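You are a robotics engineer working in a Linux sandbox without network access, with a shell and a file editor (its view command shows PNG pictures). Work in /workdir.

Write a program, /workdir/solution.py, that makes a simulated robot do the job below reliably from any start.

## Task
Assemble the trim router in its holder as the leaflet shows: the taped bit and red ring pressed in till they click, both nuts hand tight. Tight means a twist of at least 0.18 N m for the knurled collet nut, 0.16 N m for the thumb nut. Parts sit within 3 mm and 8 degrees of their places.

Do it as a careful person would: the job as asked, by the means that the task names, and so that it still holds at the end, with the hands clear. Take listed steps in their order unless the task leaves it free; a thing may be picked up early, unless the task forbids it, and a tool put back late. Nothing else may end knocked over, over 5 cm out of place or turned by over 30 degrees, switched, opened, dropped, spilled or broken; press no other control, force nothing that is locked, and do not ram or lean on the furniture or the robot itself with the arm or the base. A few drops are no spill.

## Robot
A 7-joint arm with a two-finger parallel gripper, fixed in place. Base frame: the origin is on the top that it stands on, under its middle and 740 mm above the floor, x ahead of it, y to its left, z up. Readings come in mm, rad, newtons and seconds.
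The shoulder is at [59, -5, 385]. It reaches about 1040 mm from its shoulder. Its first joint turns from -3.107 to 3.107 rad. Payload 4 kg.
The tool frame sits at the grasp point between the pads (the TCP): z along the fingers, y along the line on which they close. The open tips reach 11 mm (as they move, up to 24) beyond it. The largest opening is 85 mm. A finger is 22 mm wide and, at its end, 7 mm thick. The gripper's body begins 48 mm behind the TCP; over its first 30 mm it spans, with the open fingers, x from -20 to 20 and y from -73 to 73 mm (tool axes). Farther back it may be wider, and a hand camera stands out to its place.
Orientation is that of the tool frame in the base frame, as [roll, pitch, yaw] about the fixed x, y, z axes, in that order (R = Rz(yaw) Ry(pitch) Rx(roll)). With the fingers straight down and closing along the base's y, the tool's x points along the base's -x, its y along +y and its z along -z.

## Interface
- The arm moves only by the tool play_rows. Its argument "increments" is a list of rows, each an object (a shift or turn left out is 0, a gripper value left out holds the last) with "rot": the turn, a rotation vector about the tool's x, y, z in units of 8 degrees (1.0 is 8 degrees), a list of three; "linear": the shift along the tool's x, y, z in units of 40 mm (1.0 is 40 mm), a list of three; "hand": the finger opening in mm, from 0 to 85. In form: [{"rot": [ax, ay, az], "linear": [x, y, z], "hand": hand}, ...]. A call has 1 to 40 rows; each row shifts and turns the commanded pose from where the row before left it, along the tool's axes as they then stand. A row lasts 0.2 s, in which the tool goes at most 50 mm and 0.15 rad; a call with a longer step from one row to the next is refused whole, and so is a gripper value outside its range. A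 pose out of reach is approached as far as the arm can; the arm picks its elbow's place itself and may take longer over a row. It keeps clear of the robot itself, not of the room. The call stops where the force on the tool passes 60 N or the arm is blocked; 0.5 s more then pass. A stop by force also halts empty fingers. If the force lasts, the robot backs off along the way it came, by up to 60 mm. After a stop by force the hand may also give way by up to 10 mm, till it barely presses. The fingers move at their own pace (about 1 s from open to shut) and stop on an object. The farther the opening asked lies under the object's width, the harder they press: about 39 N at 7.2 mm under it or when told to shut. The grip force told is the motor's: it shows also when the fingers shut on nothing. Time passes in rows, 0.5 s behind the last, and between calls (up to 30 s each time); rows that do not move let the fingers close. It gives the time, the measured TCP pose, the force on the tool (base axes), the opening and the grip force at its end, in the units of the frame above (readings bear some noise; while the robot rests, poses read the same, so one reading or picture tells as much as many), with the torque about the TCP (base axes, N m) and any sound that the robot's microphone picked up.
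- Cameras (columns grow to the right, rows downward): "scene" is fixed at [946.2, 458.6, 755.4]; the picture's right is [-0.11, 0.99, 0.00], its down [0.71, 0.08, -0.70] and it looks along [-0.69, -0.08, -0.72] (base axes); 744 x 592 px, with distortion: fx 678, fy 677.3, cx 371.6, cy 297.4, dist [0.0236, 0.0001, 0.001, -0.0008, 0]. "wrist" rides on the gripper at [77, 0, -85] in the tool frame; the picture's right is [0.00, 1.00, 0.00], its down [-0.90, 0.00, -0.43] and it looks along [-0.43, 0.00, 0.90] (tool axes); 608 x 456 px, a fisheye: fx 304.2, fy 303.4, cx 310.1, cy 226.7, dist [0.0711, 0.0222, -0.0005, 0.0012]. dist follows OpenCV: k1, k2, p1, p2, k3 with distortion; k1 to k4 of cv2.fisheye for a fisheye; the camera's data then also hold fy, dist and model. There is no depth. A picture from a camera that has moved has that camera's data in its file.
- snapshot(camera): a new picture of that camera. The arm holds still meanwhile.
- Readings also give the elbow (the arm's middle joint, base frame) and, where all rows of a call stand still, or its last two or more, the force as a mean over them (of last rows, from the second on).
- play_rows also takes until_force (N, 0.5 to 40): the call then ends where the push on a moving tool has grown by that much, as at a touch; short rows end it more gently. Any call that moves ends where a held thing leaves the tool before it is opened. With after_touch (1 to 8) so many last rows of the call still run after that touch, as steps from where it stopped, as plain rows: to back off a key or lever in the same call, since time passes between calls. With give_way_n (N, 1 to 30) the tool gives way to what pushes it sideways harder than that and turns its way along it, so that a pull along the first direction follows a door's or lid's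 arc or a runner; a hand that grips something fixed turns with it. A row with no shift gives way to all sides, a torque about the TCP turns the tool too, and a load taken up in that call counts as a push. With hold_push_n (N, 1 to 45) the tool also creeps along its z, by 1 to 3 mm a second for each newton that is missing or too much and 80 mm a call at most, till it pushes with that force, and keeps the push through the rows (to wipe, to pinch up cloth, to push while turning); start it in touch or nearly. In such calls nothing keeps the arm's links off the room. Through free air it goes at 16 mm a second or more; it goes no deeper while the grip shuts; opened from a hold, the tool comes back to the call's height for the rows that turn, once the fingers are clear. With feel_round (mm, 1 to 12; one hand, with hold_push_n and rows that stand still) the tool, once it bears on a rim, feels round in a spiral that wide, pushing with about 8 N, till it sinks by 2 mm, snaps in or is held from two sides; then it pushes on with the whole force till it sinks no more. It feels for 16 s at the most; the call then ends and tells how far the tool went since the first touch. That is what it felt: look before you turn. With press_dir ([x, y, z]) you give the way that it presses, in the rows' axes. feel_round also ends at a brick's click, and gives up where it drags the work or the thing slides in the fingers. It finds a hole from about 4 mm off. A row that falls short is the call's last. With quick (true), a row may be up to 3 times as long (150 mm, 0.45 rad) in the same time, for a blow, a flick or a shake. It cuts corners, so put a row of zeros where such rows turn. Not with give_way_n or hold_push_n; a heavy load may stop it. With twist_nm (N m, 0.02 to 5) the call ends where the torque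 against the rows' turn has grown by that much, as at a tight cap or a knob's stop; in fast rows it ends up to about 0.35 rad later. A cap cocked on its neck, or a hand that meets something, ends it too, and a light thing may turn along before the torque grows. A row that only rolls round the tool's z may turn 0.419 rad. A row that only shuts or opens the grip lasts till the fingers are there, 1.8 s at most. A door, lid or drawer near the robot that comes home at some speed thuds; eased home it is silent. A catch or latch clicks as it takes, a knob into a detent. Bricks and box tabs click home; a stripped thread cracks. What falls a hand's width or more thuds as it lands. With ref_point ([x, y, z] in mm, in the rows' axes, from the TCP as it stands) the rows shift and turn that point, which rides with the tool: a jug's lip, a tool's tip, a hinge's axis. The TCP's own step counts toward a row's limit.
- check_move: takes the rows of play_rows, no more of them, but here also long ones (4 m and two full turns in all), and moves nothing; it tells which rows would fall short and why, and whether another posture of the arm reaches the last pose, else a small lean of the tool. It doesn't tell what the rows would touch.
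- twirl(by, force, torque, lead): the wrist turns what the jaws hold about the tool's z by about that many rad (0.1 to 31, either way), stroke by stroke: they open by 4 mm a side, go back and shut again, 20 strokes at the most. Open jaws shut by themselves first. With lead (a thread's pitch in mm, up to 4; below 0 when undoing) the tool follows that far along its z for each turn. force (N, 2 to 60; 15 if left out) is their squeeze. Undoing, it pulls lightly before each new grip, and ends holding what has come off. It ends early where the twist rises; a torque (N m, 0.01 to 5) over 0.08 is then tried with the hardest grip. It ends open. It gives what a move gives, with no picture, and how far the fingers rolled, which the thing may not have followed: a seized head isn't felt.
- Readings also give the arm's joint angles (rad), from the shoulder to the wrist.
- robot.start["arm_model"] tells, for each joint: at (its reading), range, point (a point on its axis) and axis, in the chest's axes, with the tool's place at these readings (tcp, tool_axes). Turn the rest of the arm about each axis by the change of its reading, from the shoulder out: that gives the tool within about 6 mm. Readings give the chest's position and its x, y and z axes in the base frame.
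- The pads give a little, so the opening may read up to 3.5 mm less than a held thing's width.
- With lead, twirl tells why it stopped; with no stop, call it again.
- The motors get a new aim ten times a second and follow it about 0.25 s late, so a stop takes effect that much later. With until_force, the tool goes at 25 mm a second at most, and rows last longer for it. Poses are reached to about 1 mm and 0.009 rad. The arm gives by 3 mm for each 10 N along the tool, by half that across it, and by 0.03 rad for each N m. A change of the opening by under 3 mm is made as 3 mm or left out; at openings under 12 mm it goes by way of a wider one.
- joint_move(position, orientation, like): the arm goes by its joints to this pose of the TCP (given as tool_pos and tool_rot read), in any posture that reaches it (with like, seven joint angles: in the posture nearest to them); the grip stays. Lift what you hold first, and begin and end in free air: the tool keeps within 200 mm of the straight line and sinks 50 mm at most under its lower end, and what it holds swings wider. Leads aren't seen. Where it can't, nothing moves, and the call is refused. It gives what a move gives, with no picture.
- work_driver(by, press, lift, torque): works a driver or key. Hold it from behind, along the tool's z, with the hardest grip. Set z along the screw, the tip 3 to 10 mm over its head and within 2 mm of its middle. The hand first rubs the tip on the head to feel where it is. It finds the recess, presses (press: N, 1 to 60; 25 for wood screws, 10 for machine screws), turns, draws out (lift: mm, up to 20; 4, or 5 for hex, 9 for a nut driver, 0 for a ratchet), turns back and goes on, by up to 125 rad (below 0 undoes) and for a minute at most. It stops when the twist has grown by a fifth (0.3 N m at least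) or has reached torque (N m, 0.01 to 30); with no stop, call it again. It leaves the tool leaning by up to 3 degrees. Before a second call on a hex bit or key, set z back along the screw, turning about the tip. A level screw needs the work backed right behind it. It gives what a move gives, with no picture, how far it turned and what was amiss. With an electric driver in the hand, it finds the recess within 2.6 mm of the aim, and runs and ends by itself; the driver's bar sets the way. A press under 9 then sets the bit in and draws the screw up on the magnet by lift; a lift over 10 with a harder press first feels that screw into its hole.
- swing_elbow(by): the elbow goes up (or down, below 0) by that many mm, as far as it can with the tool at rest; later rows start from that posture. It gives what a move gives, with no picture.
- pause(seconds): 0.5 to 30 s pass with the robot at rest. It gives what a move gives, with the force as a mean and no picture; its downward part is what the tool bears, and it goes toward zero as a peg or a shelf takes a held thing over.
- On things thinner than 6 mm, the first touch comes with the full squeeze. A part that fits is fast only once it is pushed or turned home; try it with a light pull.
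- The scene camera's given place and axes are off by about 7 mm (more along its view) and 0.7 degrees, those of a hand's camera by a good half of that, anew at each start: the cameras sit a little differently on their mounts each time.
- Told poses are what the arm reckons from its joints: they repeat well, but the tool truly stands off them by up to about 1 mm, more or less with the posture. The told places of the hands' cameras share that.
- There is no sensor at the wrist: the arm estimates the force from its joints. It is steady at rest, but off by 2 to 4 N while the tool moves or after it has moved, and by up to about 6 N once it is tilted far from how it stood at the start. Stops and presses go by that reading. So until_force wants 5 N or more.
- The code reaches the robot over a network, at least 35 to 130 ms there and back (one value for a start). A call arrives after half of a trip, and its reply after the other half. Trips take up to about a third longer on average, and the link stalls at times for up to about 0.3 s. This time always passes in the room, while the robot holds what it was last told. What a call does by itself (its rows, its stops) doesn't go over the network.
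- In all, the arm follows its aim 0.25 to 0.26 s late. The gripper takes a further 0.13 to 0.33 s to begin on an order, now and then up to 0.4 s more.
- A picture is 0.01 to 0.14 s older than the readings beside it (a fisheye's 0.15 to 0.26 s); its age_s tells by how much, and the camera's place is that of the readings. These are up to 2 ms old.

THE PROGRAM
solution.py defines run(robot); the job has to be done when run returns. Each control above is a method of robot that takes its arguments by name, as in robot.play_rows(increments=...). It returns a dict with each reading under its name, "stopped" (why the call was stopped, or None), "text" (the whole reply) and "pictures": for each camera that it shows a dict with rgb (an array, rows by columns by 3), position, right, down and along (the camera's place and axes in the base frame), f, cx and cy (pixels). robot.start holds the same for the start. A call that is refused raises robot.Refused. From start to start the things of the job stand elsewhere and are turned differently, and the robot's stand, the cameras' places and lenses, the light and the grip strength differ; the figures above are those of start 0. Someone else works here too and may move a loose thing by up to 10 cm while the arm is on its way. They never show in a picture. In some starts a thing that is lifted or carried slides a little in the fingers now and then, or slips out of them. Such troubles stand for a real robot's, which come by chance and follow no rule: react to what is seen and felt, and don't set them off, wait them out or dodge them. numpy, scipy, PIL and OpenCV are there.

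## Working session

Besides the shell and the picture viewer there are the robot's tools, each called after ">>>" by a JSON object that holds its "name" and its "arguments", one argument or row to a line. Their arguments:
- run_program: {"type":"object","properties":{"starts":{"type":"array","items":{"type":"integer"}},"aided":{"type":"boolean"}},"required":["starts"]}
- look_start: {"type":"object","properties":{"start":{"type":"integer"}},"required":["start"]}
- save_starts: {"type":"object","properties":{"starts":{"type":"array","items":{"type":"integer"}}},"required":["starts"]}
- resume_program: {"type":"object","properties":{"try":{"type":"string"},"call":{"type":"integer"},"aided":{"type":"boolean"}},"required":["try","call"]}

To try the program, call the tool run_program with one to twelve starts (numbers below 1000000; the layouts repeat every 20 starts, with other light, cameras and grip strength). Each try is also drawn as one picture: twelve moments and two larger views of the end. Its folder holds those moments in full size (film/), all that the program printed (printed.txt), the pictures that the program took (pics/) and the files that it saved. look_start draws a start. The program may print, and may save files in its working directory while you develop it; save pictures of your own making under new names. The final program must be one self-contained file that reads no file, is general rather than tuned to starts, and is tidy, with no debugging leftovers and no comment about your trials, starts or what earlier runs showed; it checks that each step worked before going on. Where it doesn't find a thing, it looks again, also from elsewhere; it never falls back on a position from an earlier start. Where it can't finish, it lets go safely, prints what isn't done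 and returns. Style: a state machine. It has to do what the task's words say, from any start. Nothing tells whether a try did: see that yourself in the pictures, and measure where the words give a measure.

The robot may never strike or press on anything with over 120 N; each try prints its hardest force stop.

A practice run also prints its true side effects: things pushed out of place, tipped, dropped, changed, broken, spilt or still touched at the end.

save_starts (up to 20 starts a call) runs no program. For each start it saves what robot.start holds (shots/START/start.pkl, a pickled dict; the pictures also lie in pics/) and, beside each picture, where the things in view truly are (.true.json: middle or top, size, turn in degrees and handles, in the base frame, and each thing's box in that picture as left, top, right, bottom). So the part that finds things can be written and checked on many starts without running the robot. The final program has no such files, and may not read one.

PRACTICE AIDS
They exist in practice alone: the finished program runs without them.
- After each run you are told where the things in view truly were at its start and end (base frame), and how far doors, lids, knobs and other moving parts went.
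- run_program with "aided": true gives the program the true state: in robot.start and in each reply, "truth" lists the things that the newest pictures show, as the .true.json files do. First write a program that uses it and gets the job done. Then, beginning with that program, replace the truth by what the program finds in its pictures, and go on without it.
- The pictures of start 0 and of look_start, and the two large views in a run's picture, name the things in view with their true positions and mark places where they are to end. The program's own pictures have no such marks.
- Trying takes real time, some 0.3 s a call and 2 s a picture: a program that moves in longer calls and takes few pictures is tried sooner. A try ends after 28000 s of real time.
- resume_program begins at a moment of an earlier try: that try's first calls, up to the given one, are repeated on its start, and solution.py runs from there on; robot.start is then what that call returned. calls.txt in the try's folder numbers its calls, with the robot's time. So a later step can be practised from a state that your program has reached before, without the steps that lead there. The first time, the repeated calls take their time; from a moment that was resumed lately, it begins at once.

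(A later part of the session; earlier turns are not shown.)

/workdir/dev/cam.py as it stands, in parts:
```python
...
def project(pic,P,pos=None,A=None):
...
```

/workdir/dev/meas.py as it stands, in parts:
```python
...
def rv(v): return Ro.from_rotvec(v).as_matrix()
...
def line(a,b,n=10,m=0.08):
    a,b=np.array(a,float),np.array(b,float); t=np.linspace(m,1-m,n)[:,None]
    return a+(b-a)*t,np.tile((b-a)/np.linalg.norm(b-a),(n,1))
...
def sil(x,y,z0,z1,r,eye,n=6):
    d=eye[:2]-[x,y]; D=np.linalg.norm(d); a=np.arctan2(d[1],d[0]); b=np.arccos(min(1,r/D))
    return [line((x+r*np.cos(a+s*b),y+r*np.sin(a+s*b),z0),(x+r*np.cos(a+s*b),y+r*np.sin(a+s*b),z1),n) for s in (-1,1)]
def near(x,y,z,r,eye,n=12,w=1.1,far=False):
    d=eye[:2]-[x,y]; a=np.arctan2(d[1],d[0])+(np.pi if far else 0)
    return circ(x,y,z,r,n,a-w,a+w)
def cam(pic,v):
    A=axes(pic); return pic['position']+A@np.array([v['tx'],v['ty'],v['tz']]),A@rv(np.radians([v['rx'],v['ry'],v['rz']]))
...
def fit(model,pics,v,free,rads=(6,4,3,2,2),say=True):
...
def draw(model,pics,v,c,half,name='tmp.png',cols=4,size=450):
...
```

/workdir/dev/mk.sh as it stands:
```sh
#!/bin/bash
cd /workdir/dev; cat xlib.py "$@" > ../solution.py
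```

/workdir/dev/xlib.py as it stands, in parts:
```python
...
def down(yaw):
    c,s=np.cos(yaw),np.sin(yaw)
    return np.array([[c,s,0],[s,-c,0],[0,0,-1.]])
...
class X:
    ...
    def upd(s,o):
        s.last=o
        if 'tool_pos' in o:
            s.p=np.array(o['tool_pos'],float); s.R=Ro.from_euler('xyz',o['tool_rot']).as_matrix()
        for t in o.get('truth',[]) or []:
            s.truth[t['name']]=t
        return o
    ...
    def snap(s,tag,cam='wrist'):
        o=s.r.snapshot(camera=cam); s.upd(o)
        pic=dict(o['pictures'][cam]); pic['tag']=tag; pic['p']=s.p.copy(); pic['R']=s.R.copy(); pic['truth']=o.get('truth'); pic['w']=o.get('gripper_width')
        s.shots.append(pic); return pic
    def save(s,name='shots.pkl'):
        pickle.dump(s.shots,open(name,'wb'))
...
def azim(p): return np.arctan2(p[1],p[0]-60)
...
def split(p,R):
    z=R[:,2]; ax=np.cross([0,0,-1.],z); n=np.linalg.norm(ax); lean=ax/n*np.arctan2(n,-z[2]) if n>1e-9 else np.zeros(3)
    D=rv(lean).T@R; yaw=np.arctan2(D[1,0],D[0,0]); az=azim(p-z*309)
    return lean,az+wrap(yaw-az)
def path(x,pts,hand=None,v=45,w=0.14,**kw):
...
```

View /workdir/pics/tmp.png

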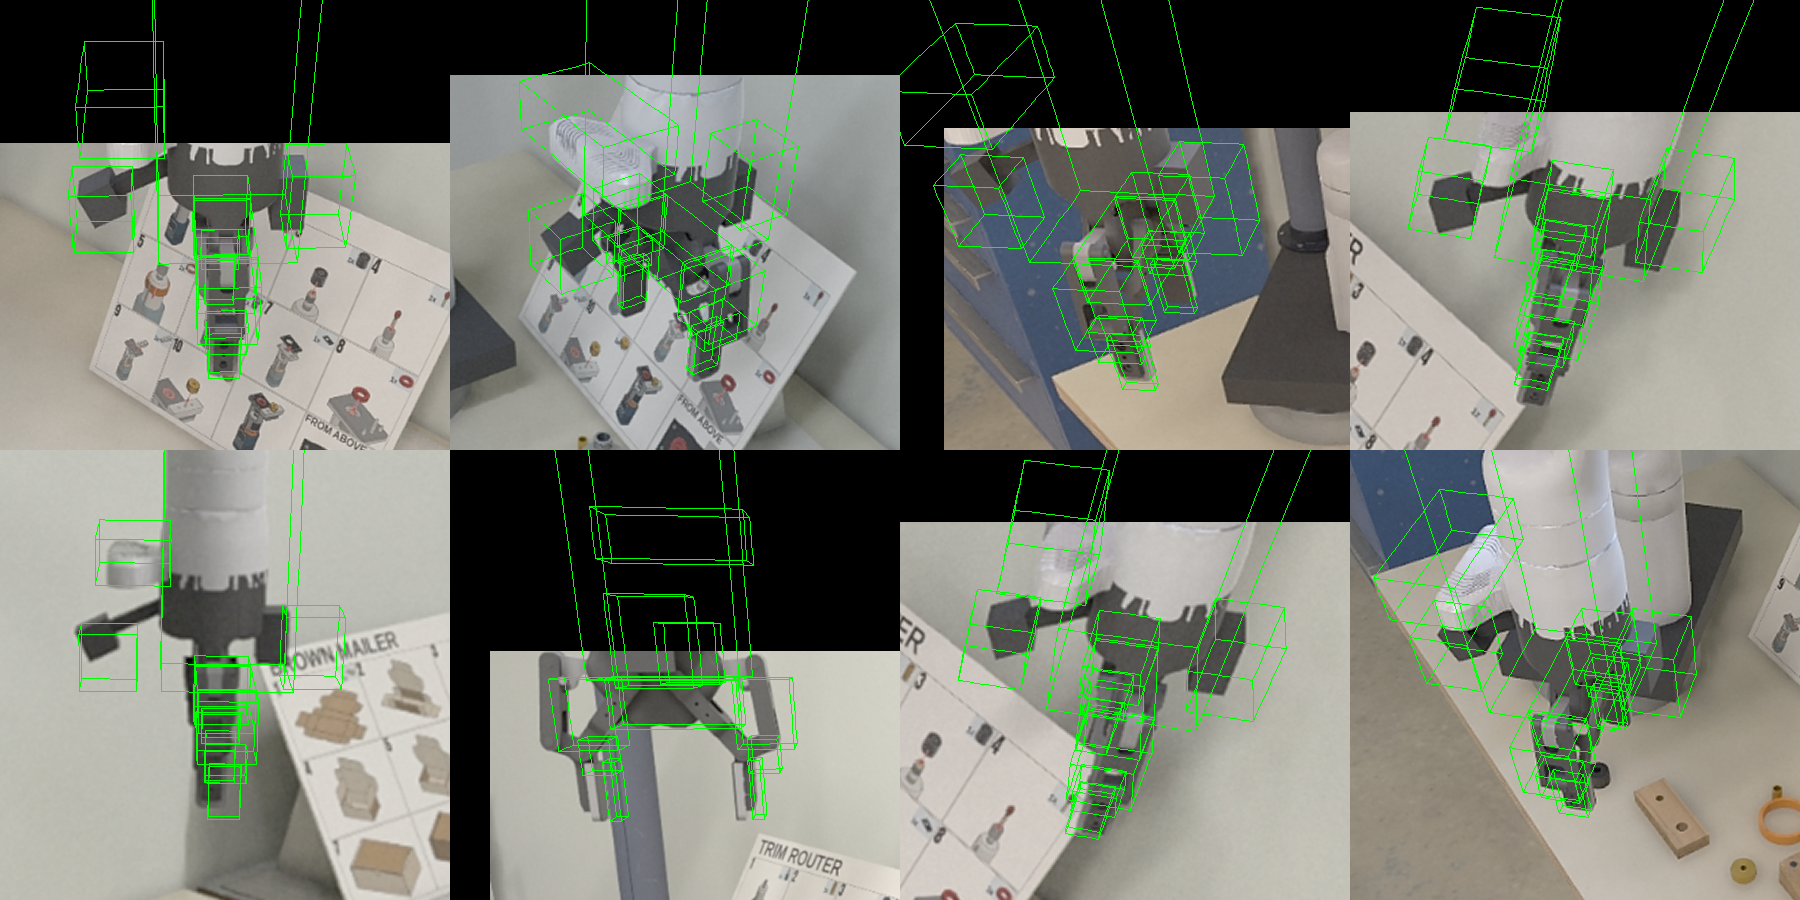

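View /workdir/pics/tmp2.png

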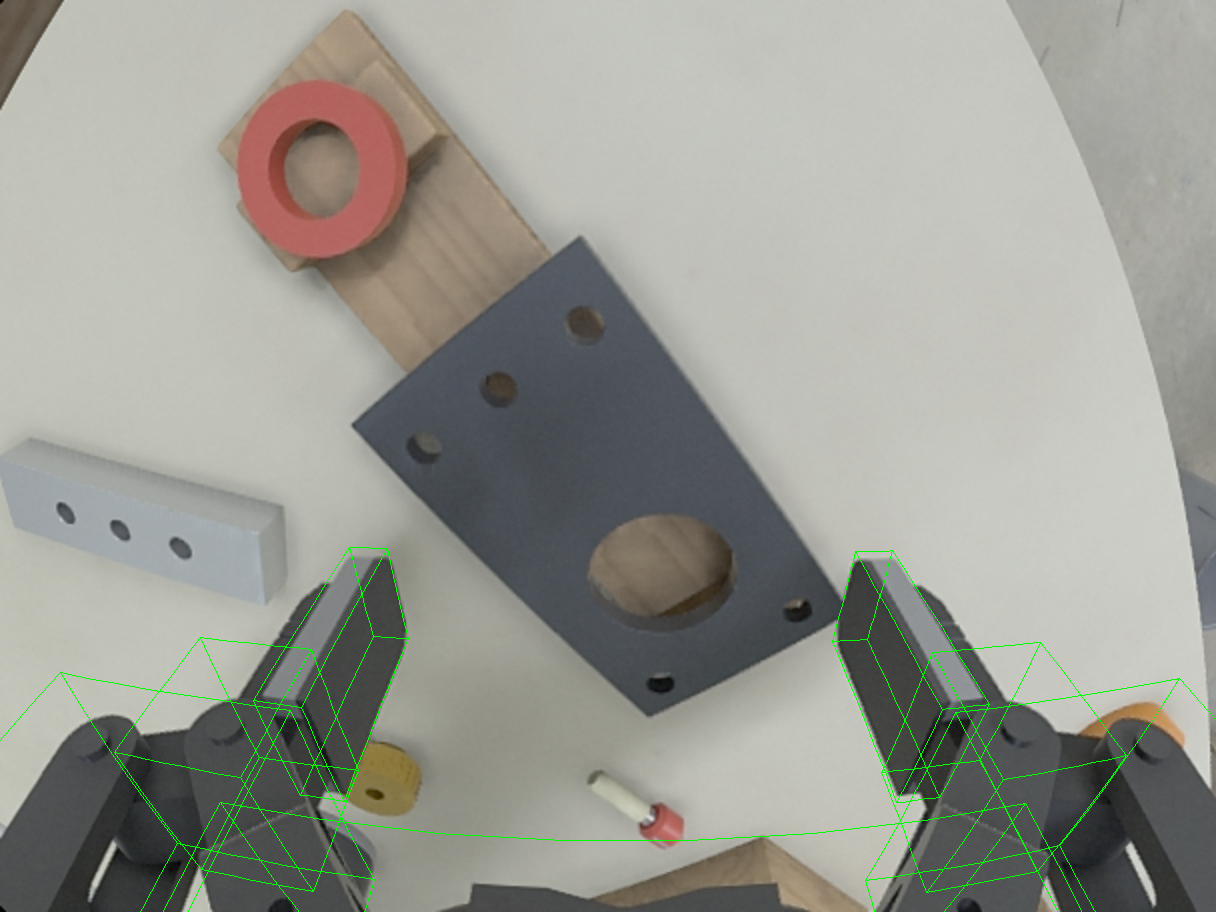

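```bash
cd /workdir/dev; cat > e3.py <<'E'
def run(robot):
    x=X(robot)
    def P(tag,rows,**kw):
        t=time.time()
        o=x.upd(robot.play_rows(increments=rows,**kw))
        print(tag,f"t={o['time']:.1f}",o['tool_pos'],o['tool_rot'],'F',o['ft_force'],'M',o['moment'],'w',o['gripper_width'],o['finger_force'],o['stopped'],{k:v for k,v in o.items() if k not in ('text','pictures','truth','time','tool_pos','tool_rot','ft_force','moment','gripper_width','finger_force','joint angles','stopped','elbow','chest position','chest axes',"joints allow a turn about the tool's z of")})
        return o
    c=np.array([-80,-480,0.])
    path(x,[(c+[0,0,300],x.R),(c+[0,0,300],down(azim(c)-2.0)),(c+[0,0,100],down(azim(c)-2.0))])
    P('still',[{}]); P('still',[{}]*3)
    for i in range(8): P('x+.2',[{'linear':[0.2/40,0,0]}])
    for i in range(6): P('x-.2',[{'linear':[-0.2/40,0,0]}])
    for i in range(4): P('z+.3',[{'linear':[0,0,0.3/40]}])
    for i in range(4): P('rx+.002',[{'rot':[0.002/0.1396,0,0]}])
    print(x.last['joint angles'])
    P('roll',[{'rot':[0,0,-2.9]}]*8); print(x.last['joint angles'])
    P('roll',[{'rot':[0,0,2.9]}]*3); print(x.last['joint angles'])
    for w in (70,58,40,26,12,0,30):
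        P(f'hand{w}',[{'hand':w}]); x.snap(f'w{w}')
    P('down',[{'linear':[0,0,1]},{'linear':[0,0,0.7]}])
    P('touch',[{'linear':[0,0,2/40]}]*8,until_force=6)
    P('still',[{}]); P('still',[{}]*3)
    P('up1',[{'linear':[0,0,-1/40]}]);P('up1',[{'linear':[0,0,-1/40]}]);P('up1',[{'linear':[0,0,-1/40]}]);P('up3',[{'linear':[0,0,-3/40]}])
    P('touch',[{'linear':[0,0,0.7/40]}]*16,until_force=5)
    P('still',[{}]*3)
    for i in range(4): P('push1',[{'linear':[0,0,1/40]}])
    P('still',[{}]*3)
    P('hold10',[{}]*8,hold_push_n=10); P('still',[{}]*3)
    P('hold25',[{}]*8,hold_push_n=25); P('still',[{}]*3)
    o=P('hold5',[{}]*8,hold_push_n=5); print(o['text'])
    P('up',[{'linear':[0,0,-0.5]}]); P('still',[{}]*3)
    x.save()
E
./mk.sh e3.py
```

```text
(no output)
```

>>> {"name": "run_program", "arguments": {
  "starts": [8]
}}

```text
start 8: the program ran to its end; ended at 64 s after 63 calls; force stops 0; side effects: none; picture: runs/005_start8/film.png
truly, at the start (base frame, mm): brass collet middle [146.0, -233.0, 12.0], turned -139.0 degrees; depth collar middle [-104.0, -355.0, 7.0], turned 100.0 degrees; trimmer base middle [203.0, -516.0, 59.0], turned 42.0 degrees; sole plate middle [-24.0, -585.0, 19.0], turned -91.0 degrees; edge fence middle [89.0, -661.0, 7.0], turned -141.0 degrees; knurled collet nut middle [26.0, -264.0, 9.0], turned 70.0 degrees; taped groove bit middle [50.0, -480.0, 6.0], turned -84.0 degrees; insert ring middle [-26.0, -675.0, 19.0], turned -91.0 degrees; thumb nut middle [108.0, -548.0, 8.0], turned 123.0 degrees; trimmer motor middle [85.0, -370.0, 84.0], turned -90.0 degrees; ribbed rest middle [-24.0, -615.0, 8.0], turned -91.0 degrees; leaflet middle [294.0, -184.0, 133.0], turned -93.0 degrees; shank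 block middle [-25.0, -180.0, 9.0], turned -90.0 degrees
truly, at the end (base frame, mm): brass collet middle [146.0, -233.0, 12.0], turned -139.0 degrees; depth collar middle [-104.0, -355.0, 7.0], turned 100.0 degrees; trimmer base middle [203.0, -516.0, 59.0], turned 42.0 degrees; sole plate middle [-24.0, -585.0, 19.0], turned -91.0 degrees; edge fence middle [89.0, -661.0, 7.0], turned -141.0 degrees; taped groove bit middle [50.0, -480.0, 6.0], turned -84.0 degrees; insert ring middle [-26.0, -675.0, 19.0], turned -91.0 degrees; thumb nut middle [108.0, -548.0, 8.0], turned 123.0 degrees; ribbed rest middle [-24.0, -615.0, 8.0], turned -91.0 degrees; trimmer motor middle [85.0, -370.0, 84.0], turned -90.0 degrees; shank block middle [-25.0, -180.0, 9.0], turned -90.0 degrees
pose now lies on the row's line, as far along as the tool got {'stopped in row 11': "the force on the tool changed by as much as was asked; the commanded pose now lies on the row's line, as far along as the tool got"}
still t=49.5 [-80.9, -479.8, 24.1] [3.138, -0.005, -1.831] F [-1.4, 0.1, 1.2] M [-0.02, -0.42, -0.03] w 30.0 0.0 None {'mean force': [-1.45, -0.12, 1.21]}
push1 t=50.2 [-80.8, -479.8, 24.0] [3.138, -0.005, -1.831] F [-1.4, 0.7, 3.3] M [0.01, -0.47, -0.01] w 30.0 0.3 None {}
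push1 t=51.0 [-80.9, -479.9, 24.0] [3.14, -0.004, -1.831] F [-1.3, 1.3, 5.8] M [0.02, -0.51, -0.02] w 30.0 0.3 None {}
push1 t=51.8 [-80.9, -479.9, 24.0] [3.14, -0.004, -1.831] F [-1.1, 1.9, 7.9] M [0.06, -0.51, 0.0] w 30.0 0.0 None {}
push1 t=52.5 [-80.9, -479.9, 24.0] [3.14, -0.004, -1.831] F [-1.0, 2.6, 10.0] M [0.07, -0.52, -0.02] w 30.0 0.3 None {}
still t=53.7 [-80.9, -479.9, 24.0] [3.14, -0.004, -1.831] F [-0.9, 2.5, 10.0] M [0.08, -0.52, -0.02] w 30.0 0.2 None {'mean force': [-0.98, 2.57, 10.04]}
hold10 t=55.8 [-80.9, -479.9, 24.0] [3.14, -0.004, -1.831] F [-1.0, 2.5, 10.1] M [0.08, -0.53, -0.01] w 30.0 0.4 None {'mean force': [-0.99, 2.55, 10.03]}
still t=57.0 [-80.9, -479.9, 24.0] [3.14, -0.004, -1.831] F [-1.0, 2.6, 10.0] M [0.07, -0.53, 0.0] w 30.0 0.2 None {'mean force': [-1.0, 2.56, 10.03]}
hold25 t=59.1 [-80.6, -480.0, 23.8] [3.138, -0.001, -1.831] F [0.2, 7.2, 24.3] M [0.19, -0.54, -0.03] w 30.7 2.6 None {'mean force': [0.3, 7.02, 23.62]}
still t=60.3 [-80.6, -480.0, 23.8] [3.138, -0.001, -1.831] F [0.3, 7.3, 24.3] M [0.19, -0.54, -0.04] w 30.7 3.0 None {'mean force': [0.3, 7.23, 24.31]}
hold5 t=62.5 [-80.9, -479.9, 24.0] [3.14, -0.003, -1.829] F [-1.3, 1.4, 5.9] M [0.03, -0.52, -0.03] w 30.0 0.4 None {'mean force': [-1.26, 1.57, 6.79]}
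time: 62.5
tool_pos: [-80.9, -479.9, 24.0]
tool_rot: [3.14, -0.003, -1.829]
ft_force: [-1.3, 1.4, 5.9]
mean force: [-1.26, 1.57, 6.79]
moment: [0.03, -0.52, -0.03]
gripper_width: 30.0
finger_force: 0.4
joint angles: [-1.986, 1.018, -0.204, 1.656, 0.368, 0.503, -0.279]
elbow: [-88.9, -325.1, 606.9]
joints allow a turn about the tool's z of: [4.014, -4.014]
chest position: [0.3, 0.0, 384.8]
chest axes: [[1.0, 0.0, 0.0], [0.0, 1.0, -0.0001], [0.0, 0.0001, 1.0]]
up t=63.2 [-80.0, -479.9, 42.6] [3.138, -0.005, -1.831] F [-0.4, 0.9, 0.1] M [-0.08, -0.22, -0.12] w 30.0 0.1 None {}
still t=64.4 [-80.0, -480.0, 42.5] [3.138, -0.005, -1.831] F [-0.4, 0.8, 0.2] M [-0.07, -0.22, -0.12] w 30.0 0.1 None {'mean force': [-0.39, 0.8, 0.17]}
```

```bash
cd /workdir; cat runs/005_start8/printed.txt | cut -c1-260
```

```text
path t=4.3 [ -80.2 -480.1  100.9]  err [-0.2 -0.1  0.9] [-0.2  0.1  0.1] F [-1.1, 0.5, 0.5] M [0.01, -0.2, -0.03] w 85.1 0.0 q [-1.723, 0.848, 0.215, 1.676, -0.265, 0.644, -1.773] | None {"joints allow a turn about the tool's z of": [1.92, -5.934]}
still t=5.8 [-80.1, -479.6, 99.6] [-3.138, 0.0, 2.43] F [-1.6, -0.4, 0.8] M [0.09, -0.27, 0.05] w 85.1 0.0 None {'mean force': [-1.18, 0.33, 0.48]}
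still t=7.0 [-80.2, -479.7, 99.7] [-3.138, 0.0, 2.43] F [-1.6, -0.4, 0.7] M [0.1, -0.27, 0.05] w 85.1 0.2 None {'mean force': [-1.64, -0.39, 0.82]}
x+.2 t=7.8 [-80.2, -479.7, 99.7] [-3.138, 0.0, 2.43] F [-1.6, -0.4, 0.8] M [0.09, -0.27, 0.04] w 85.1 0.0 None {}
x+.2 t=8.5 [-80.2, -479.7, 99.7] [-3.138, 0.0, 2.43] F [-1.6, -0.4, 0.8] M [0.1, -0.26, 0.05] w 85.1 0.2 None {}
x+.2 t=9.3 [-80.2, -479.7, 99.7] [-3.138, 0.0, 2.43] F [-1.6, -0.4, 0.8] M [0.1, -0.27, 0.05] w 85.1 0.1 None {}
x+.2 t=10.0 [-81.0, -479.4, 99.6] [-3.138, 0.0, 2.43] F [-1.0, 0.7, 0.3] M [-0.01, -0.21, 0.03] w 85.1 0.1 None {}
x+.2 t=10.8 [-80.9, -479.6, 99.7] [-3.138, 0.0, 2.43] F [-1.0, 0.7, 0.3] M [-0.01, -0.2, 0.03] w 85.1 0.0 None {}
x+.2 t=11.6 [-80.9, -479.5, 99.7] [-3.138, 0.0, 2.43] F [-1.0, 0.7, 0.3] M [-0.01, -0.21, 0.03] w 85.1 0.1 None {}
x+.2 t=12.3 [-80.9, -479.5, 99.7] [-3.138, 0.0, 2.43] F [-0.9, 0.6, 0.3] M [0.0, -0.2, 0.03] w 85.1 0.0 None {}
x+.2 t=13.1 [-80.9, -479.6, 99.7] [-3.138, 0.0, 2.43] F [-1.0, 0.7, 0.3] M [-0.01, -0.2, 0.03] w 85.1 0.1 None {}
x-.2 t=13.9 [-80.9, -479.5, 99.7] [-3.138, 0.0, 2.43] F [-0.9, 0.7, 0.4] M [-0.01, -0.2, 0.03] w 85.1 0.0 None {}
x-.2 t=14.6 [-80.9, -479.5, 99.7] [-3.138, 0.0, 2.43] F [-0.9, 0.7, 0.3] M [-0.01, -0.2, 0.03] w 85.1 0.1 None {}
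x-.2 t=15.4 [-80.9, -479.5, 99.7] [-3.138, 0.0, 2.43] F [-1.0, 0.7, 0.3] M [-0.01, -0.2, 0.03] w 85.1 0.0 None {}
x-.2 t=16.1 [-80.9, -479.5, 99.7] [-3.138, 0.0, 2.43] F [-0.9, 0.7, 0.2] M [-0.01, -0.2, 0.03] w 85.1 0.1 None {}
x-.2 t=16.9 [-80.9, -479.5, 99.7] [-3.138, 0.0, 2.43] F [-1.0, 0.7, 0.2] M [-0.01, -0.2, 0.03] w 85.1 0.1 None {}
x-.2 t=17.7 [-80.1, -480.1, 99.7] [-3.138, 0.0, 2.43] F [-0.8, 0.8, -0.1] M [-0.07, -0.19, 0.04] w 85.1 0.0 None {}
z+.3 t=18.4 [-80.1, -479.9, 99.6] [-3.138, 0.0, 2.43] F [-0.8, 0.8, -0.2] M [-0.09, -0.19, 0.05] w 85.1 0.1 None {}
z+.3 t=19.2 [-80.2, -480.0, 99.6] [-3.138, 0.0, 2.43] F [-0.8, 0.8, -0.2] M [-0.09, -0.19, 0.04] w 85.1 0.0 None {}
z+.3 t=19.9 [-80.1, -479.8, 98.5] [-3.138, 0.0, 2.43] F [-0.8, -0.1, 0.2] M [0.0, -0.17, 0.03] w 85.1 0.0 None {}
z+.3 t=20.7 [-80.2, -479.8, 98.6] [-3.138, 0.0, 2.43] F [-0.9, -0.1, 0.2] M [0.01, -0.17, 0.03] w 85.1 0.1 None {}
rx+.002 t=21.5 [-80.2, -479.8, 98.6] [-3.138, 0.0, 2.43] F [-0.9, -0.1, 0.2] M [0.0, -0.17, 0.03] w 85.1 0.0 None {}
rx+.002 t=22.2 [-80.2, -479.8, 98.6] [-3.138, 0.0, 2.43] F [-0.9, -0.1, 0.3] M [0.01, -0.17, 0.03] w 85.1 0.1 None {}
rx+.002 t=23.0 [-80.2, -479.8, 98.6] [-3.138, 0.0, 2.43] F [-0.9, -0.1, 0.2] M [0.0, -0.17, 0.03] w 85.1 0.0 None {}
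rx+.002 t=23.8 [-80.2, -479.8, 98.6] [-3.138, 0.0, 2.43] F [-0.9, -0.1, 0.2] M [0.0, -0.17, 0.03] w 85.1 0.0 None {}
[-1.723, 0.852, 0.215, 1.677, -0.269, 0.639, -1.772]
roll t=26.9 [-80.0, -479.9, 98.8] [3.135, 0.0, -0.613] F [-0.5, -0.5, 0.9] M [0.13, -0.07, 0.03] w 85.1 0.1 None {}
[-2.334, 1.049, -0.84, 1.655, 0.972, 0.901, 0.482]
roll t=28.4 [-80.3, -480.1, 98.8] [3.138, -0.005, -1.833] F [-0.5, 0.0, 0.7] M [-0.04, -0.05, 0.01] w 85.1 0.1 None {}
[-2.025, 0.873, -0.274, 1.663, 0.354, 0.649, -0.271]
hand70 t=29.6 [-80.6, -479.8, 98.9] [3.138, -0.005, -1.831] F [-0.7, 0.8, 1.1] M [-0.16, -0.02, 0.04] w 70.3 0.1 None {'mean force': [-0.59, 0.84, 1.08]}
hand58 t=30.8 [-80.6, -479.8, 98.8] [3.138, -0.005, -1.831] F [-0.7, 0.9, 1.1] M [-0.17, -0.02, 0.04] w 58.4 0.1 None {'mean force': [-0.66, 0.83, 1.1]}
hand40 t=32.2 [-80.6, -479.8, 98.8] [3.138, -0.005, -1.831] F [-0.7, 0.8, 1.1] M [-0.16, -0.02, 0.03] w 40.3 0.1 None {'mean force': [-0.65, 0.84, 1.09]}
hand26 t=33.6 [-80.6, -479.9, 98.7] [3.138, -0.005, -1.831] F [-0.7, 0.8, 1.2] M [-0.16, -0.02, 0.03] w 26.4 0.1 None {'mean force': [-0.64, 0.83, 1.09]}
hand12 t=34.9 [-80.6, -479.9, 98.7] [3.138, -0.005, -1.831] F [-0.6, 0.8, 1.1] M [-0.16, -0.02, 0.03] w 12.5 0.1 None {'mean force': [-0.63, 0.85, 1.1]}
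hand0 t=36.3 [-80.6, -479.9, 98.7] [3.138, -0.005, -1.831] F [-0.6, 0.8, 1.1] M [-0.16, -0.01, 0.04] w 0.0 33.0 None {'mean force': [-0.61, 0.83, 1.12]}
hand30 t=37.8 [-80.6, -479.9, 98.6] [3.138, -0.005, -1.831] F [-0.6, 0.8, 1.2] M [-0.16, -0.02, 0.03] w 30.0 0.0 None {'mean force': [-0.61, 0.82, 1.12]}
down t=38.8 [-80.4, -480.1, 31.0] [3.138, -0.005, -1.831] F [-1.1, 0.5, 0.5] M [0.1, -0.21, -0.01] w 30.0 0.0 None {}
touch t=40.6 [-80.5, -480.4, 24.0] [3.138, -0.005, -1.831] F [-0.1, 1.1, 1.5] M [0.05, -0.2, 0.04] w 30.0 0.1 stopped in row 6: the force on the tool changed by as much as was asked; the commanded pose now lies on the row's line, as far along as the tool got {
still t=41.4 [-80.5, -480.6, 24.0] [3.138, -0.005, -1.831] F [0.0, 0.9, 1.1] M [0.03, -0.2, 0.04] w 30.0 0.0 None {'mean force': [-0.01, 0.89, 1.16]}
still t=42.5 [-80.5, -480.6, 24.0] [3.138, -0.005, -1.831] F [0.0, 0.8, 1.1] M [0.02, -0.2, 0.04] w 30.0 0.1 None {'mean force': [0.04, 0.78, 1.12]}
up1 t=43.3 [-80.7, -480.4, 25.1] [3.138, -0.005, -1.831] F [0.9, 0.9, 0.4] M [0.02, -0.05, -0.03] w 30.0 0.0 None {}
up1 t=44.0 [-80.4, -480.3, 25.9] [3.138, -0.005, -1.831] F [0.7, 1.4, 0.2] M [-0.04, -0.07, -0.02] w 30.0 0.0 None {}
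up1 t=44.8 [-80.5, -480.4, 27.2] [3.138, -0.005, -1.831] F [0.0, 0.9, 0.4] M [0.01, -0.16, -0.03] w 30.0 0.0 None {}
up3 t=45.5 [-80.4, -480.4, 30.3] [3.138, -0.005, -1.831] F [-0.3, 0.8, -0.3] M [-0.01, -0.27, -0.1] w 30.0 0.1 None {}
touch t=48.3 [-80.1, -480.3, 24.0] [3.138, -0.005, -1.831] F [-1.6, -0.2, 1.3] M [0.06, -0.42, -0.02] w 30.0 0.0 stopped in row 11: the force on the tool changed by as much as was asked; the commanded pose now lies on the row's line, as far along as the tool g
still t=49.5 [-80.9, -479.8, 24.1] [3.138, -0.005, -1.831] F [-1.4, 0.1, 1.2] M [-0.02, -0.42, -0.03] w 30.0 0.0 None {'mean force': [-1.45, -0.12, 1.21]}
push1 t=50.2 [-80.8, -479.8, 24.0] [3.138, -0.005, -1.831] F [-1.4, 0.7, 3.3] M [0.01, -0.47, -0.01] w 30.0 0.3 None {}
push1 t=51.0 [-80.9, -479.9, 24.0] [3.14, -0.004, -1.831] F [-1.3, 1.3, 5.8] M [0.02, -0.51, -0.02] w 30.0 0.3 None {}
push1 t=51.8 [-80.9, -479.9, 24.0] [3.14, -0.004, -1.831] F [-1.1, 1.9, 7.9] M [0.06, -0.51, 0.0] w 30.0 0.0 None {}
push1 t=52.5 [-80.9, -479.9, 24.0] [3.14, -0.004, -1.831] F [-1.0, 2.6, 10.0] M [0.07, -0.52, -0.02] w 30.0 0.3 None {}
still t=53.7 [-80.9, -479.9, 24.0] [3.14, -0.004, -1.831] F [-0.9, 2.5, 10.0] M [0.08, -0.52, -0.02] w 30.0 0.2 None {'mean force': [-0.98, 2.57, 10.04]}
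hold10 t=55.8 [-80.9, -479.9, 24.0] [3.14, -0.004, -1.831] F [-1.0, 2.5, 10.1] M [0.08, -0.53, -0.01] w 30.0 0.4 None {'mean force': [-0.99, 2.55, 10.03]}
still t=57.0 [-80.9, -479.9, 24.0] [3.14, -0.004, -1.831] F [-1.0, 2.6, 10.0] M [0.07, -0.53, 0.0] w 30.0 0.2 None {'mean force': [-1.0, 2.56, 10.03]}
hold25 t=59.1 [-80.6, -480.0, 23.8] [3.138, -0.001, -1.831] F [0.2, 7.2, 24.3] M [0.19, -0.54, -0.03] w 30.7 2.6 None {'mean force': [0.3, 7.02, 23.62]}
still t=60.3 [-80.6, -480.0, 23.8] [3.138, -0.001, -1.831] F [0.3, 7.3, 24.3] M [0.19, -0.54, -0.04] w 30.7 3.0 None {'mean force': [0.3, 7.23, 24.31]}
hold5 t=62.5 [-80.9, -479.9, 24.0] [3.14, -0.003, -1.829] F [-1.3, 1.4, 5.9] M [0.03, -0.52, -0.03] w 30.0 0.4 None {'mean force': [-1.26, 1.57, 6.79]}
time: 62.5
tool_pos: [-80.9, -479.9, 24.0]
tool_rot: [3.14, -0.003, -1.829]
ft_force: [-1.3, 1.4, 5.9]
mean force: [-1.26, 1.57, 6.79]
moment: [0.03, -0.52, -0.03]
gripper_width: 30.0
finger_force: 0.4
joint angles: [-1.986, 1.018, -0.204, 1.656, 0.368, 0.503, -0.279]
elbow: [-88.9, -325.1, 606.9]
joints allow a turn about the tool's z of: [4.014, -4.014]
chest position: [0.3, 0.0, 384.8]
chest axes: [[1.0, 0.0, 0.0], [0.0, 1.0, -0.0001], [0.0, 0.0001, 1.0]]
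up t=63.2 [-80.0, -479.9, 42.6] [3.138, -0.005, -1.831] F [-0.4, 0.9, 0.1] M [-0.08, -0.22, -0.12] w 30.0 0.1 None {}
still t=64.4 [-80.0, -480.0, 42.5] [3.138, -0.005, -1.831] F [-0.4, 0.8, 0.2] M [-0.07, -0.22, -0.12] w 30.0 0.1 None {'mean force': [-0.39, 0.8, 0.17]}
```

```bash
cd /workdir/dev; cat > m4.py <<'E'
from meas import *
S=pickle.load(open('../runs/004_start8/shots.pkl','rb')); T=pickle.load(open('T8.pkl','rb'))
sel=lambda n:[s for s in S if s['tag'].startswith(n)]
cv=pickle.load(open('cv8.pkl','rb'))
def start(n,**kw):
    w=dict(cv); w.update(x=T[n]['centre'][0],y=T[n]['centre'][1],yaw=T[n]['yaw'],z=0); w.update(kw); return w
def closest(n,k=6):
    c=np.array(T[n]['centre'])
    K=[s for s in S if (lambda uv:40<uv[0]<570 and 40<uv[1]<240 or 240<uv[0]<380 and 40<uv[1]<380)(project(s,c,*cam(s,cv)))]
    K.sort(key=lambda s:np.linalg.norm(s['position']-c)); return K[:k]
def motor(v,eye):
    return [line((s*v['rw'],-v['ry_'],v['z0']),(s*v['rw'],-v['ry_'],v['z1'])) for s in (-1,1)]+[line((-2,-v['ry_'],v['z1']),(2,-v['ry_'],v['z1']),4),line((-2,-25,v['z1']),(2,-25,v['z1']),4),near(0,0,v['z0'],25,eye),near(0,0,137,22,eye),near(0,0,v['z3'],v['r3'],eye)]+sil(0,0,140,160,8.5,eye)
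w=start('trimmer motor',rw=2.5,ry_=28.3,z0=81,z1=126,z2=132,z3=138.5,r3=8.5); w.update(x=84.65,y=-370.18)
k=[sel('trimmer motor')[i] for i in (0,1,3,6,7,8)]
w=fit(motor,k,w,['rw','ry_','z0','z1','z3','yaw'],rads=(3,2,1.5))
draw(motor,k,w,np.array([85,-370,110.]),50,'tmp.png',3,500)
# bit: axis along local x, head at +x
def bit(v,eye):
    t=np.radians(v['t']); A=np.array([[0,0,1],[0,1,0],[-1,0,0.]]); A=rv([0,-t,0])@A; o=np.array([0,0,v['h']])
    e=A.T@(eye-o); E=[]
    E+=sil(0,0,v['s0']+1.5,v['s1'],v['rs'],e,8)+sil(0,0,v['h0'],v['h1'],v['rh'],e)
    a=np.arctan2(e[1],e[0])
    for s in (-1,1):
        E.append(line((v['rh']*np.cos(a+s*1.57),v['rh']*np.sin(a+s*1.57),v['h1']),(0.4*np.cos(a+s*1.57),0.4*np.sin(a+s*1.57),v['h2']),5))
    E+=[near(0,0,v['s0'],v['rs']-1,e,6,.8),near(0,0,v['s1'],v['rs'],e,6,.8),near(0,0,v['hb'],v['rb'],e,6,.8)]
    return [(p@A.T+o,q@A.T) for p,q in E]
w=start('taped groove bit',t=6,h=6,s0=-23,s1=3,rs=4,h0=8,h1=16,h2=23,rh=7,hb=7,rb=6); w['yaw']=w['yaw']
k=closest('taped groove bit',8)
for y in (0,90,180,270):
    u=dict(w); u['yaw']=w['yaw']+y
draw(bit,k,w,np.array(T['taped groove bit']['centre']),32,'tmp2.png',4,400)
pickle.dump(k,open('bitpics.pkl','wb'))
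E
python3 m4.py
```

```text
{'rw': 2.57, 'ry_': 27.98, 'z0': 81.2, 'z1': 126.26, 'z3': 137.24, 'yaw': -89.89} med 0.2
```

View /workdir/pics/tmp2.png

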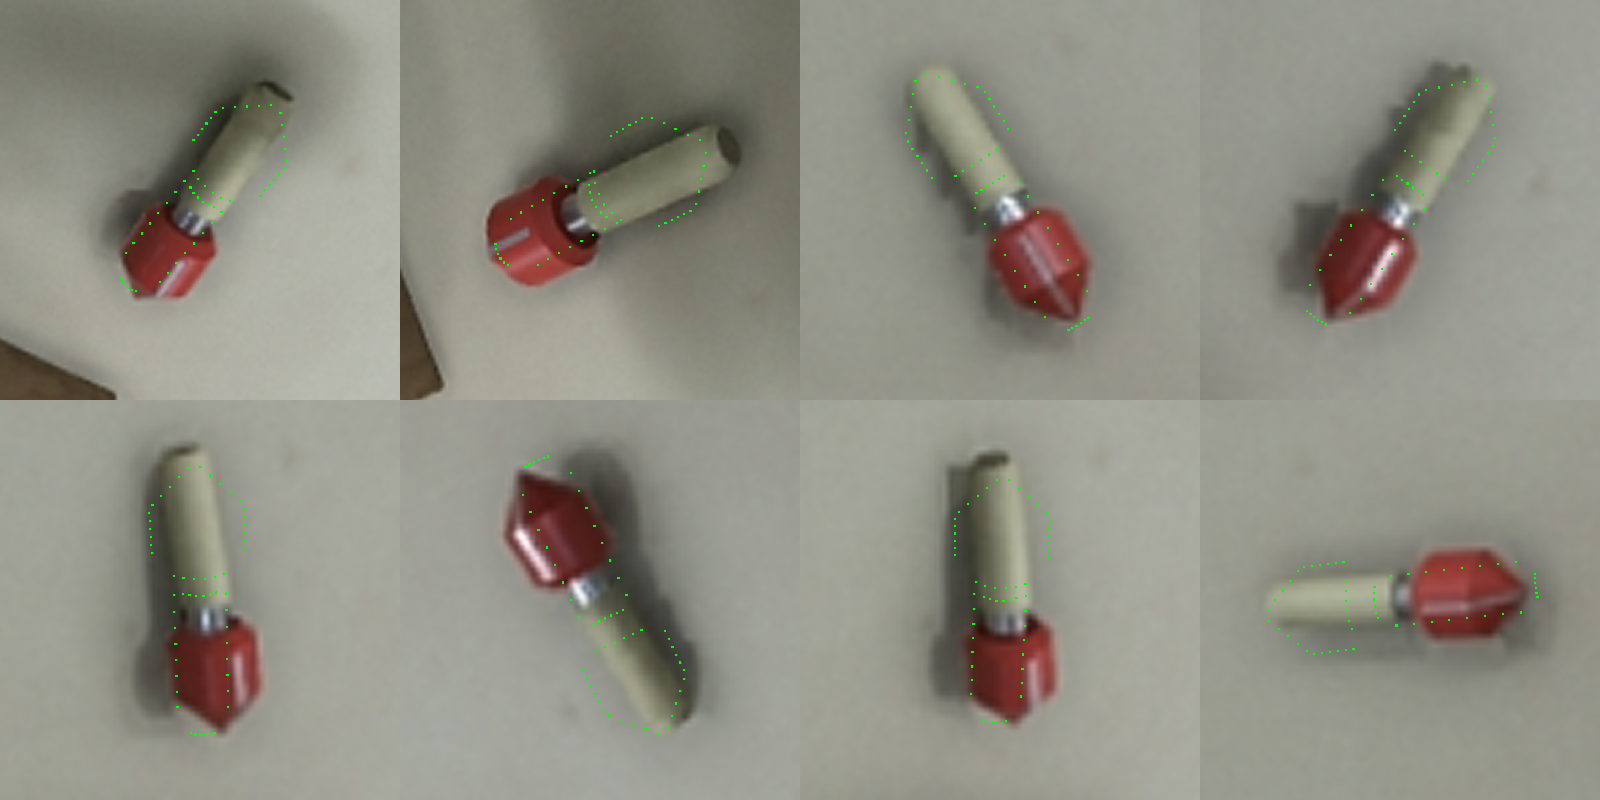

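```bash
cd /workdir/dev; cat > m5.py <<'E'
exec(open('m4.py').read().split('def motor')[0])
def bit(v,eye):
    t=np.radians(v['t']); A=np.array([[0,0,1],[0,1,0],[-1,0,0.]]); A=rv([0,-t,0])@A; o=np.array([0,0,v['h']])
    e=A.T@(eye-o); E=[]
    E+=sil(0,0,v['s0']+2.5,v['s1'],v['rs'],e,8)+sil(0,0,v['h0'],v['h1'],v['rh'],e)
    a=np.arctan2(e[1],e[0]); b=np.arccos(np.clip(-(v['rh']/(v['h2']-v['h1']))*(e[2]-v['h2'])/np.hypot(e[0],e[1]),-1,1))
    for s in (-1,1):
        E.append(line((v['rh']*np.cos(a+s*b),v['rh']*np.sin(a+s*b),v['h1']),(0,0,v['h2']),5,.2))
    E+=[near(0,0,v['s0'],v['re'],e,6,.8),near(0,0,v['s1'],v['rs'],e,6,.8),near(0,0,v['hb'],v['rb'],e,6,.8)]
    return [(p@A.T+o,q@A.T) for p,q in E]
w=start('taped groove bit',t=6,h=5.6,s0=-23,s1=3,rs=4,h0=8.5,h1=16,h2=23,rh=7,hb=7,rb=6,re=2.7); w['yaw']+=176
k=closest('taped groove bit',8)
w=fit(bit,k,w,['x','y','yaw'],rads=(4,3,2))
w=fit(bit,k,w,['x','y','yaw','t','h','s1','rs','h1','h2','rh','hb'],rads=(2,1.5,1.5))
draw(bit,k,w,np.array(T['taped groove bit']['centre']),32,'tmp2.png',4,400)
S=pickle.load(open('../runs/005_start8/shots.pkl','rb'))
def fing(v,eye):
    E=[]
    for s in (-1,1):
        y=v['yc']+s*v['h']; E+=[line((11,y,v['e']),(11,y+s*6,v['e']),6),line((11,y,v['e']),(11,y,v['e']-20),6),line((11,y,v['e']),(-11,y,v['e']),8)]
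    return E
for p in S:
    q=dict(p); R=p['R']; q['position']=R.T@(p['position']-p['p'])
    for a in ('right','down','along'): q[a]=R.T@p[a]
    import meas; 
    w=dict(cv); w.update(x=0,y=0,yaw=0,yc=0,h=p['w']/2,e=11+np.sqrt(57.5**2-(p['w']/2-5.5)**2)-44)
    print(p['w'],w['e'])
    if p is S[3]: draw(fing,[q],w,np.array([0,0,15.]),40,'tmp.png',1,800)
E
python3 m5.py
```

```text
{'x': 49.29, 'y': -480.02, 'yaw': 95.59} med 0.415
{'x': 49.46, 'y': -480.48, 'yaw': 95.64, 't': 5.74, 'h': 6.41, 's1': 4.63, 'rs': 3.65, 'h1': 16.34, 'h2': 23.12, 'rh': 6.7, 'hb': 7.6} med 0.231Traceback (most recent call last):
  File "/workdir/dev/m5.py", line 26, in <module>
    w=dict(cv); w.update(x=0,y=0,yaw=0,yc=0,h=p['w']/2,e=11+np.sqrt(57.5**2-(p['w']/2-5.5)**2)-44)
                                              ~~~~~~^~
TypeError: unsupported operand type(s) for /: 'NoneType' and 'int'
```

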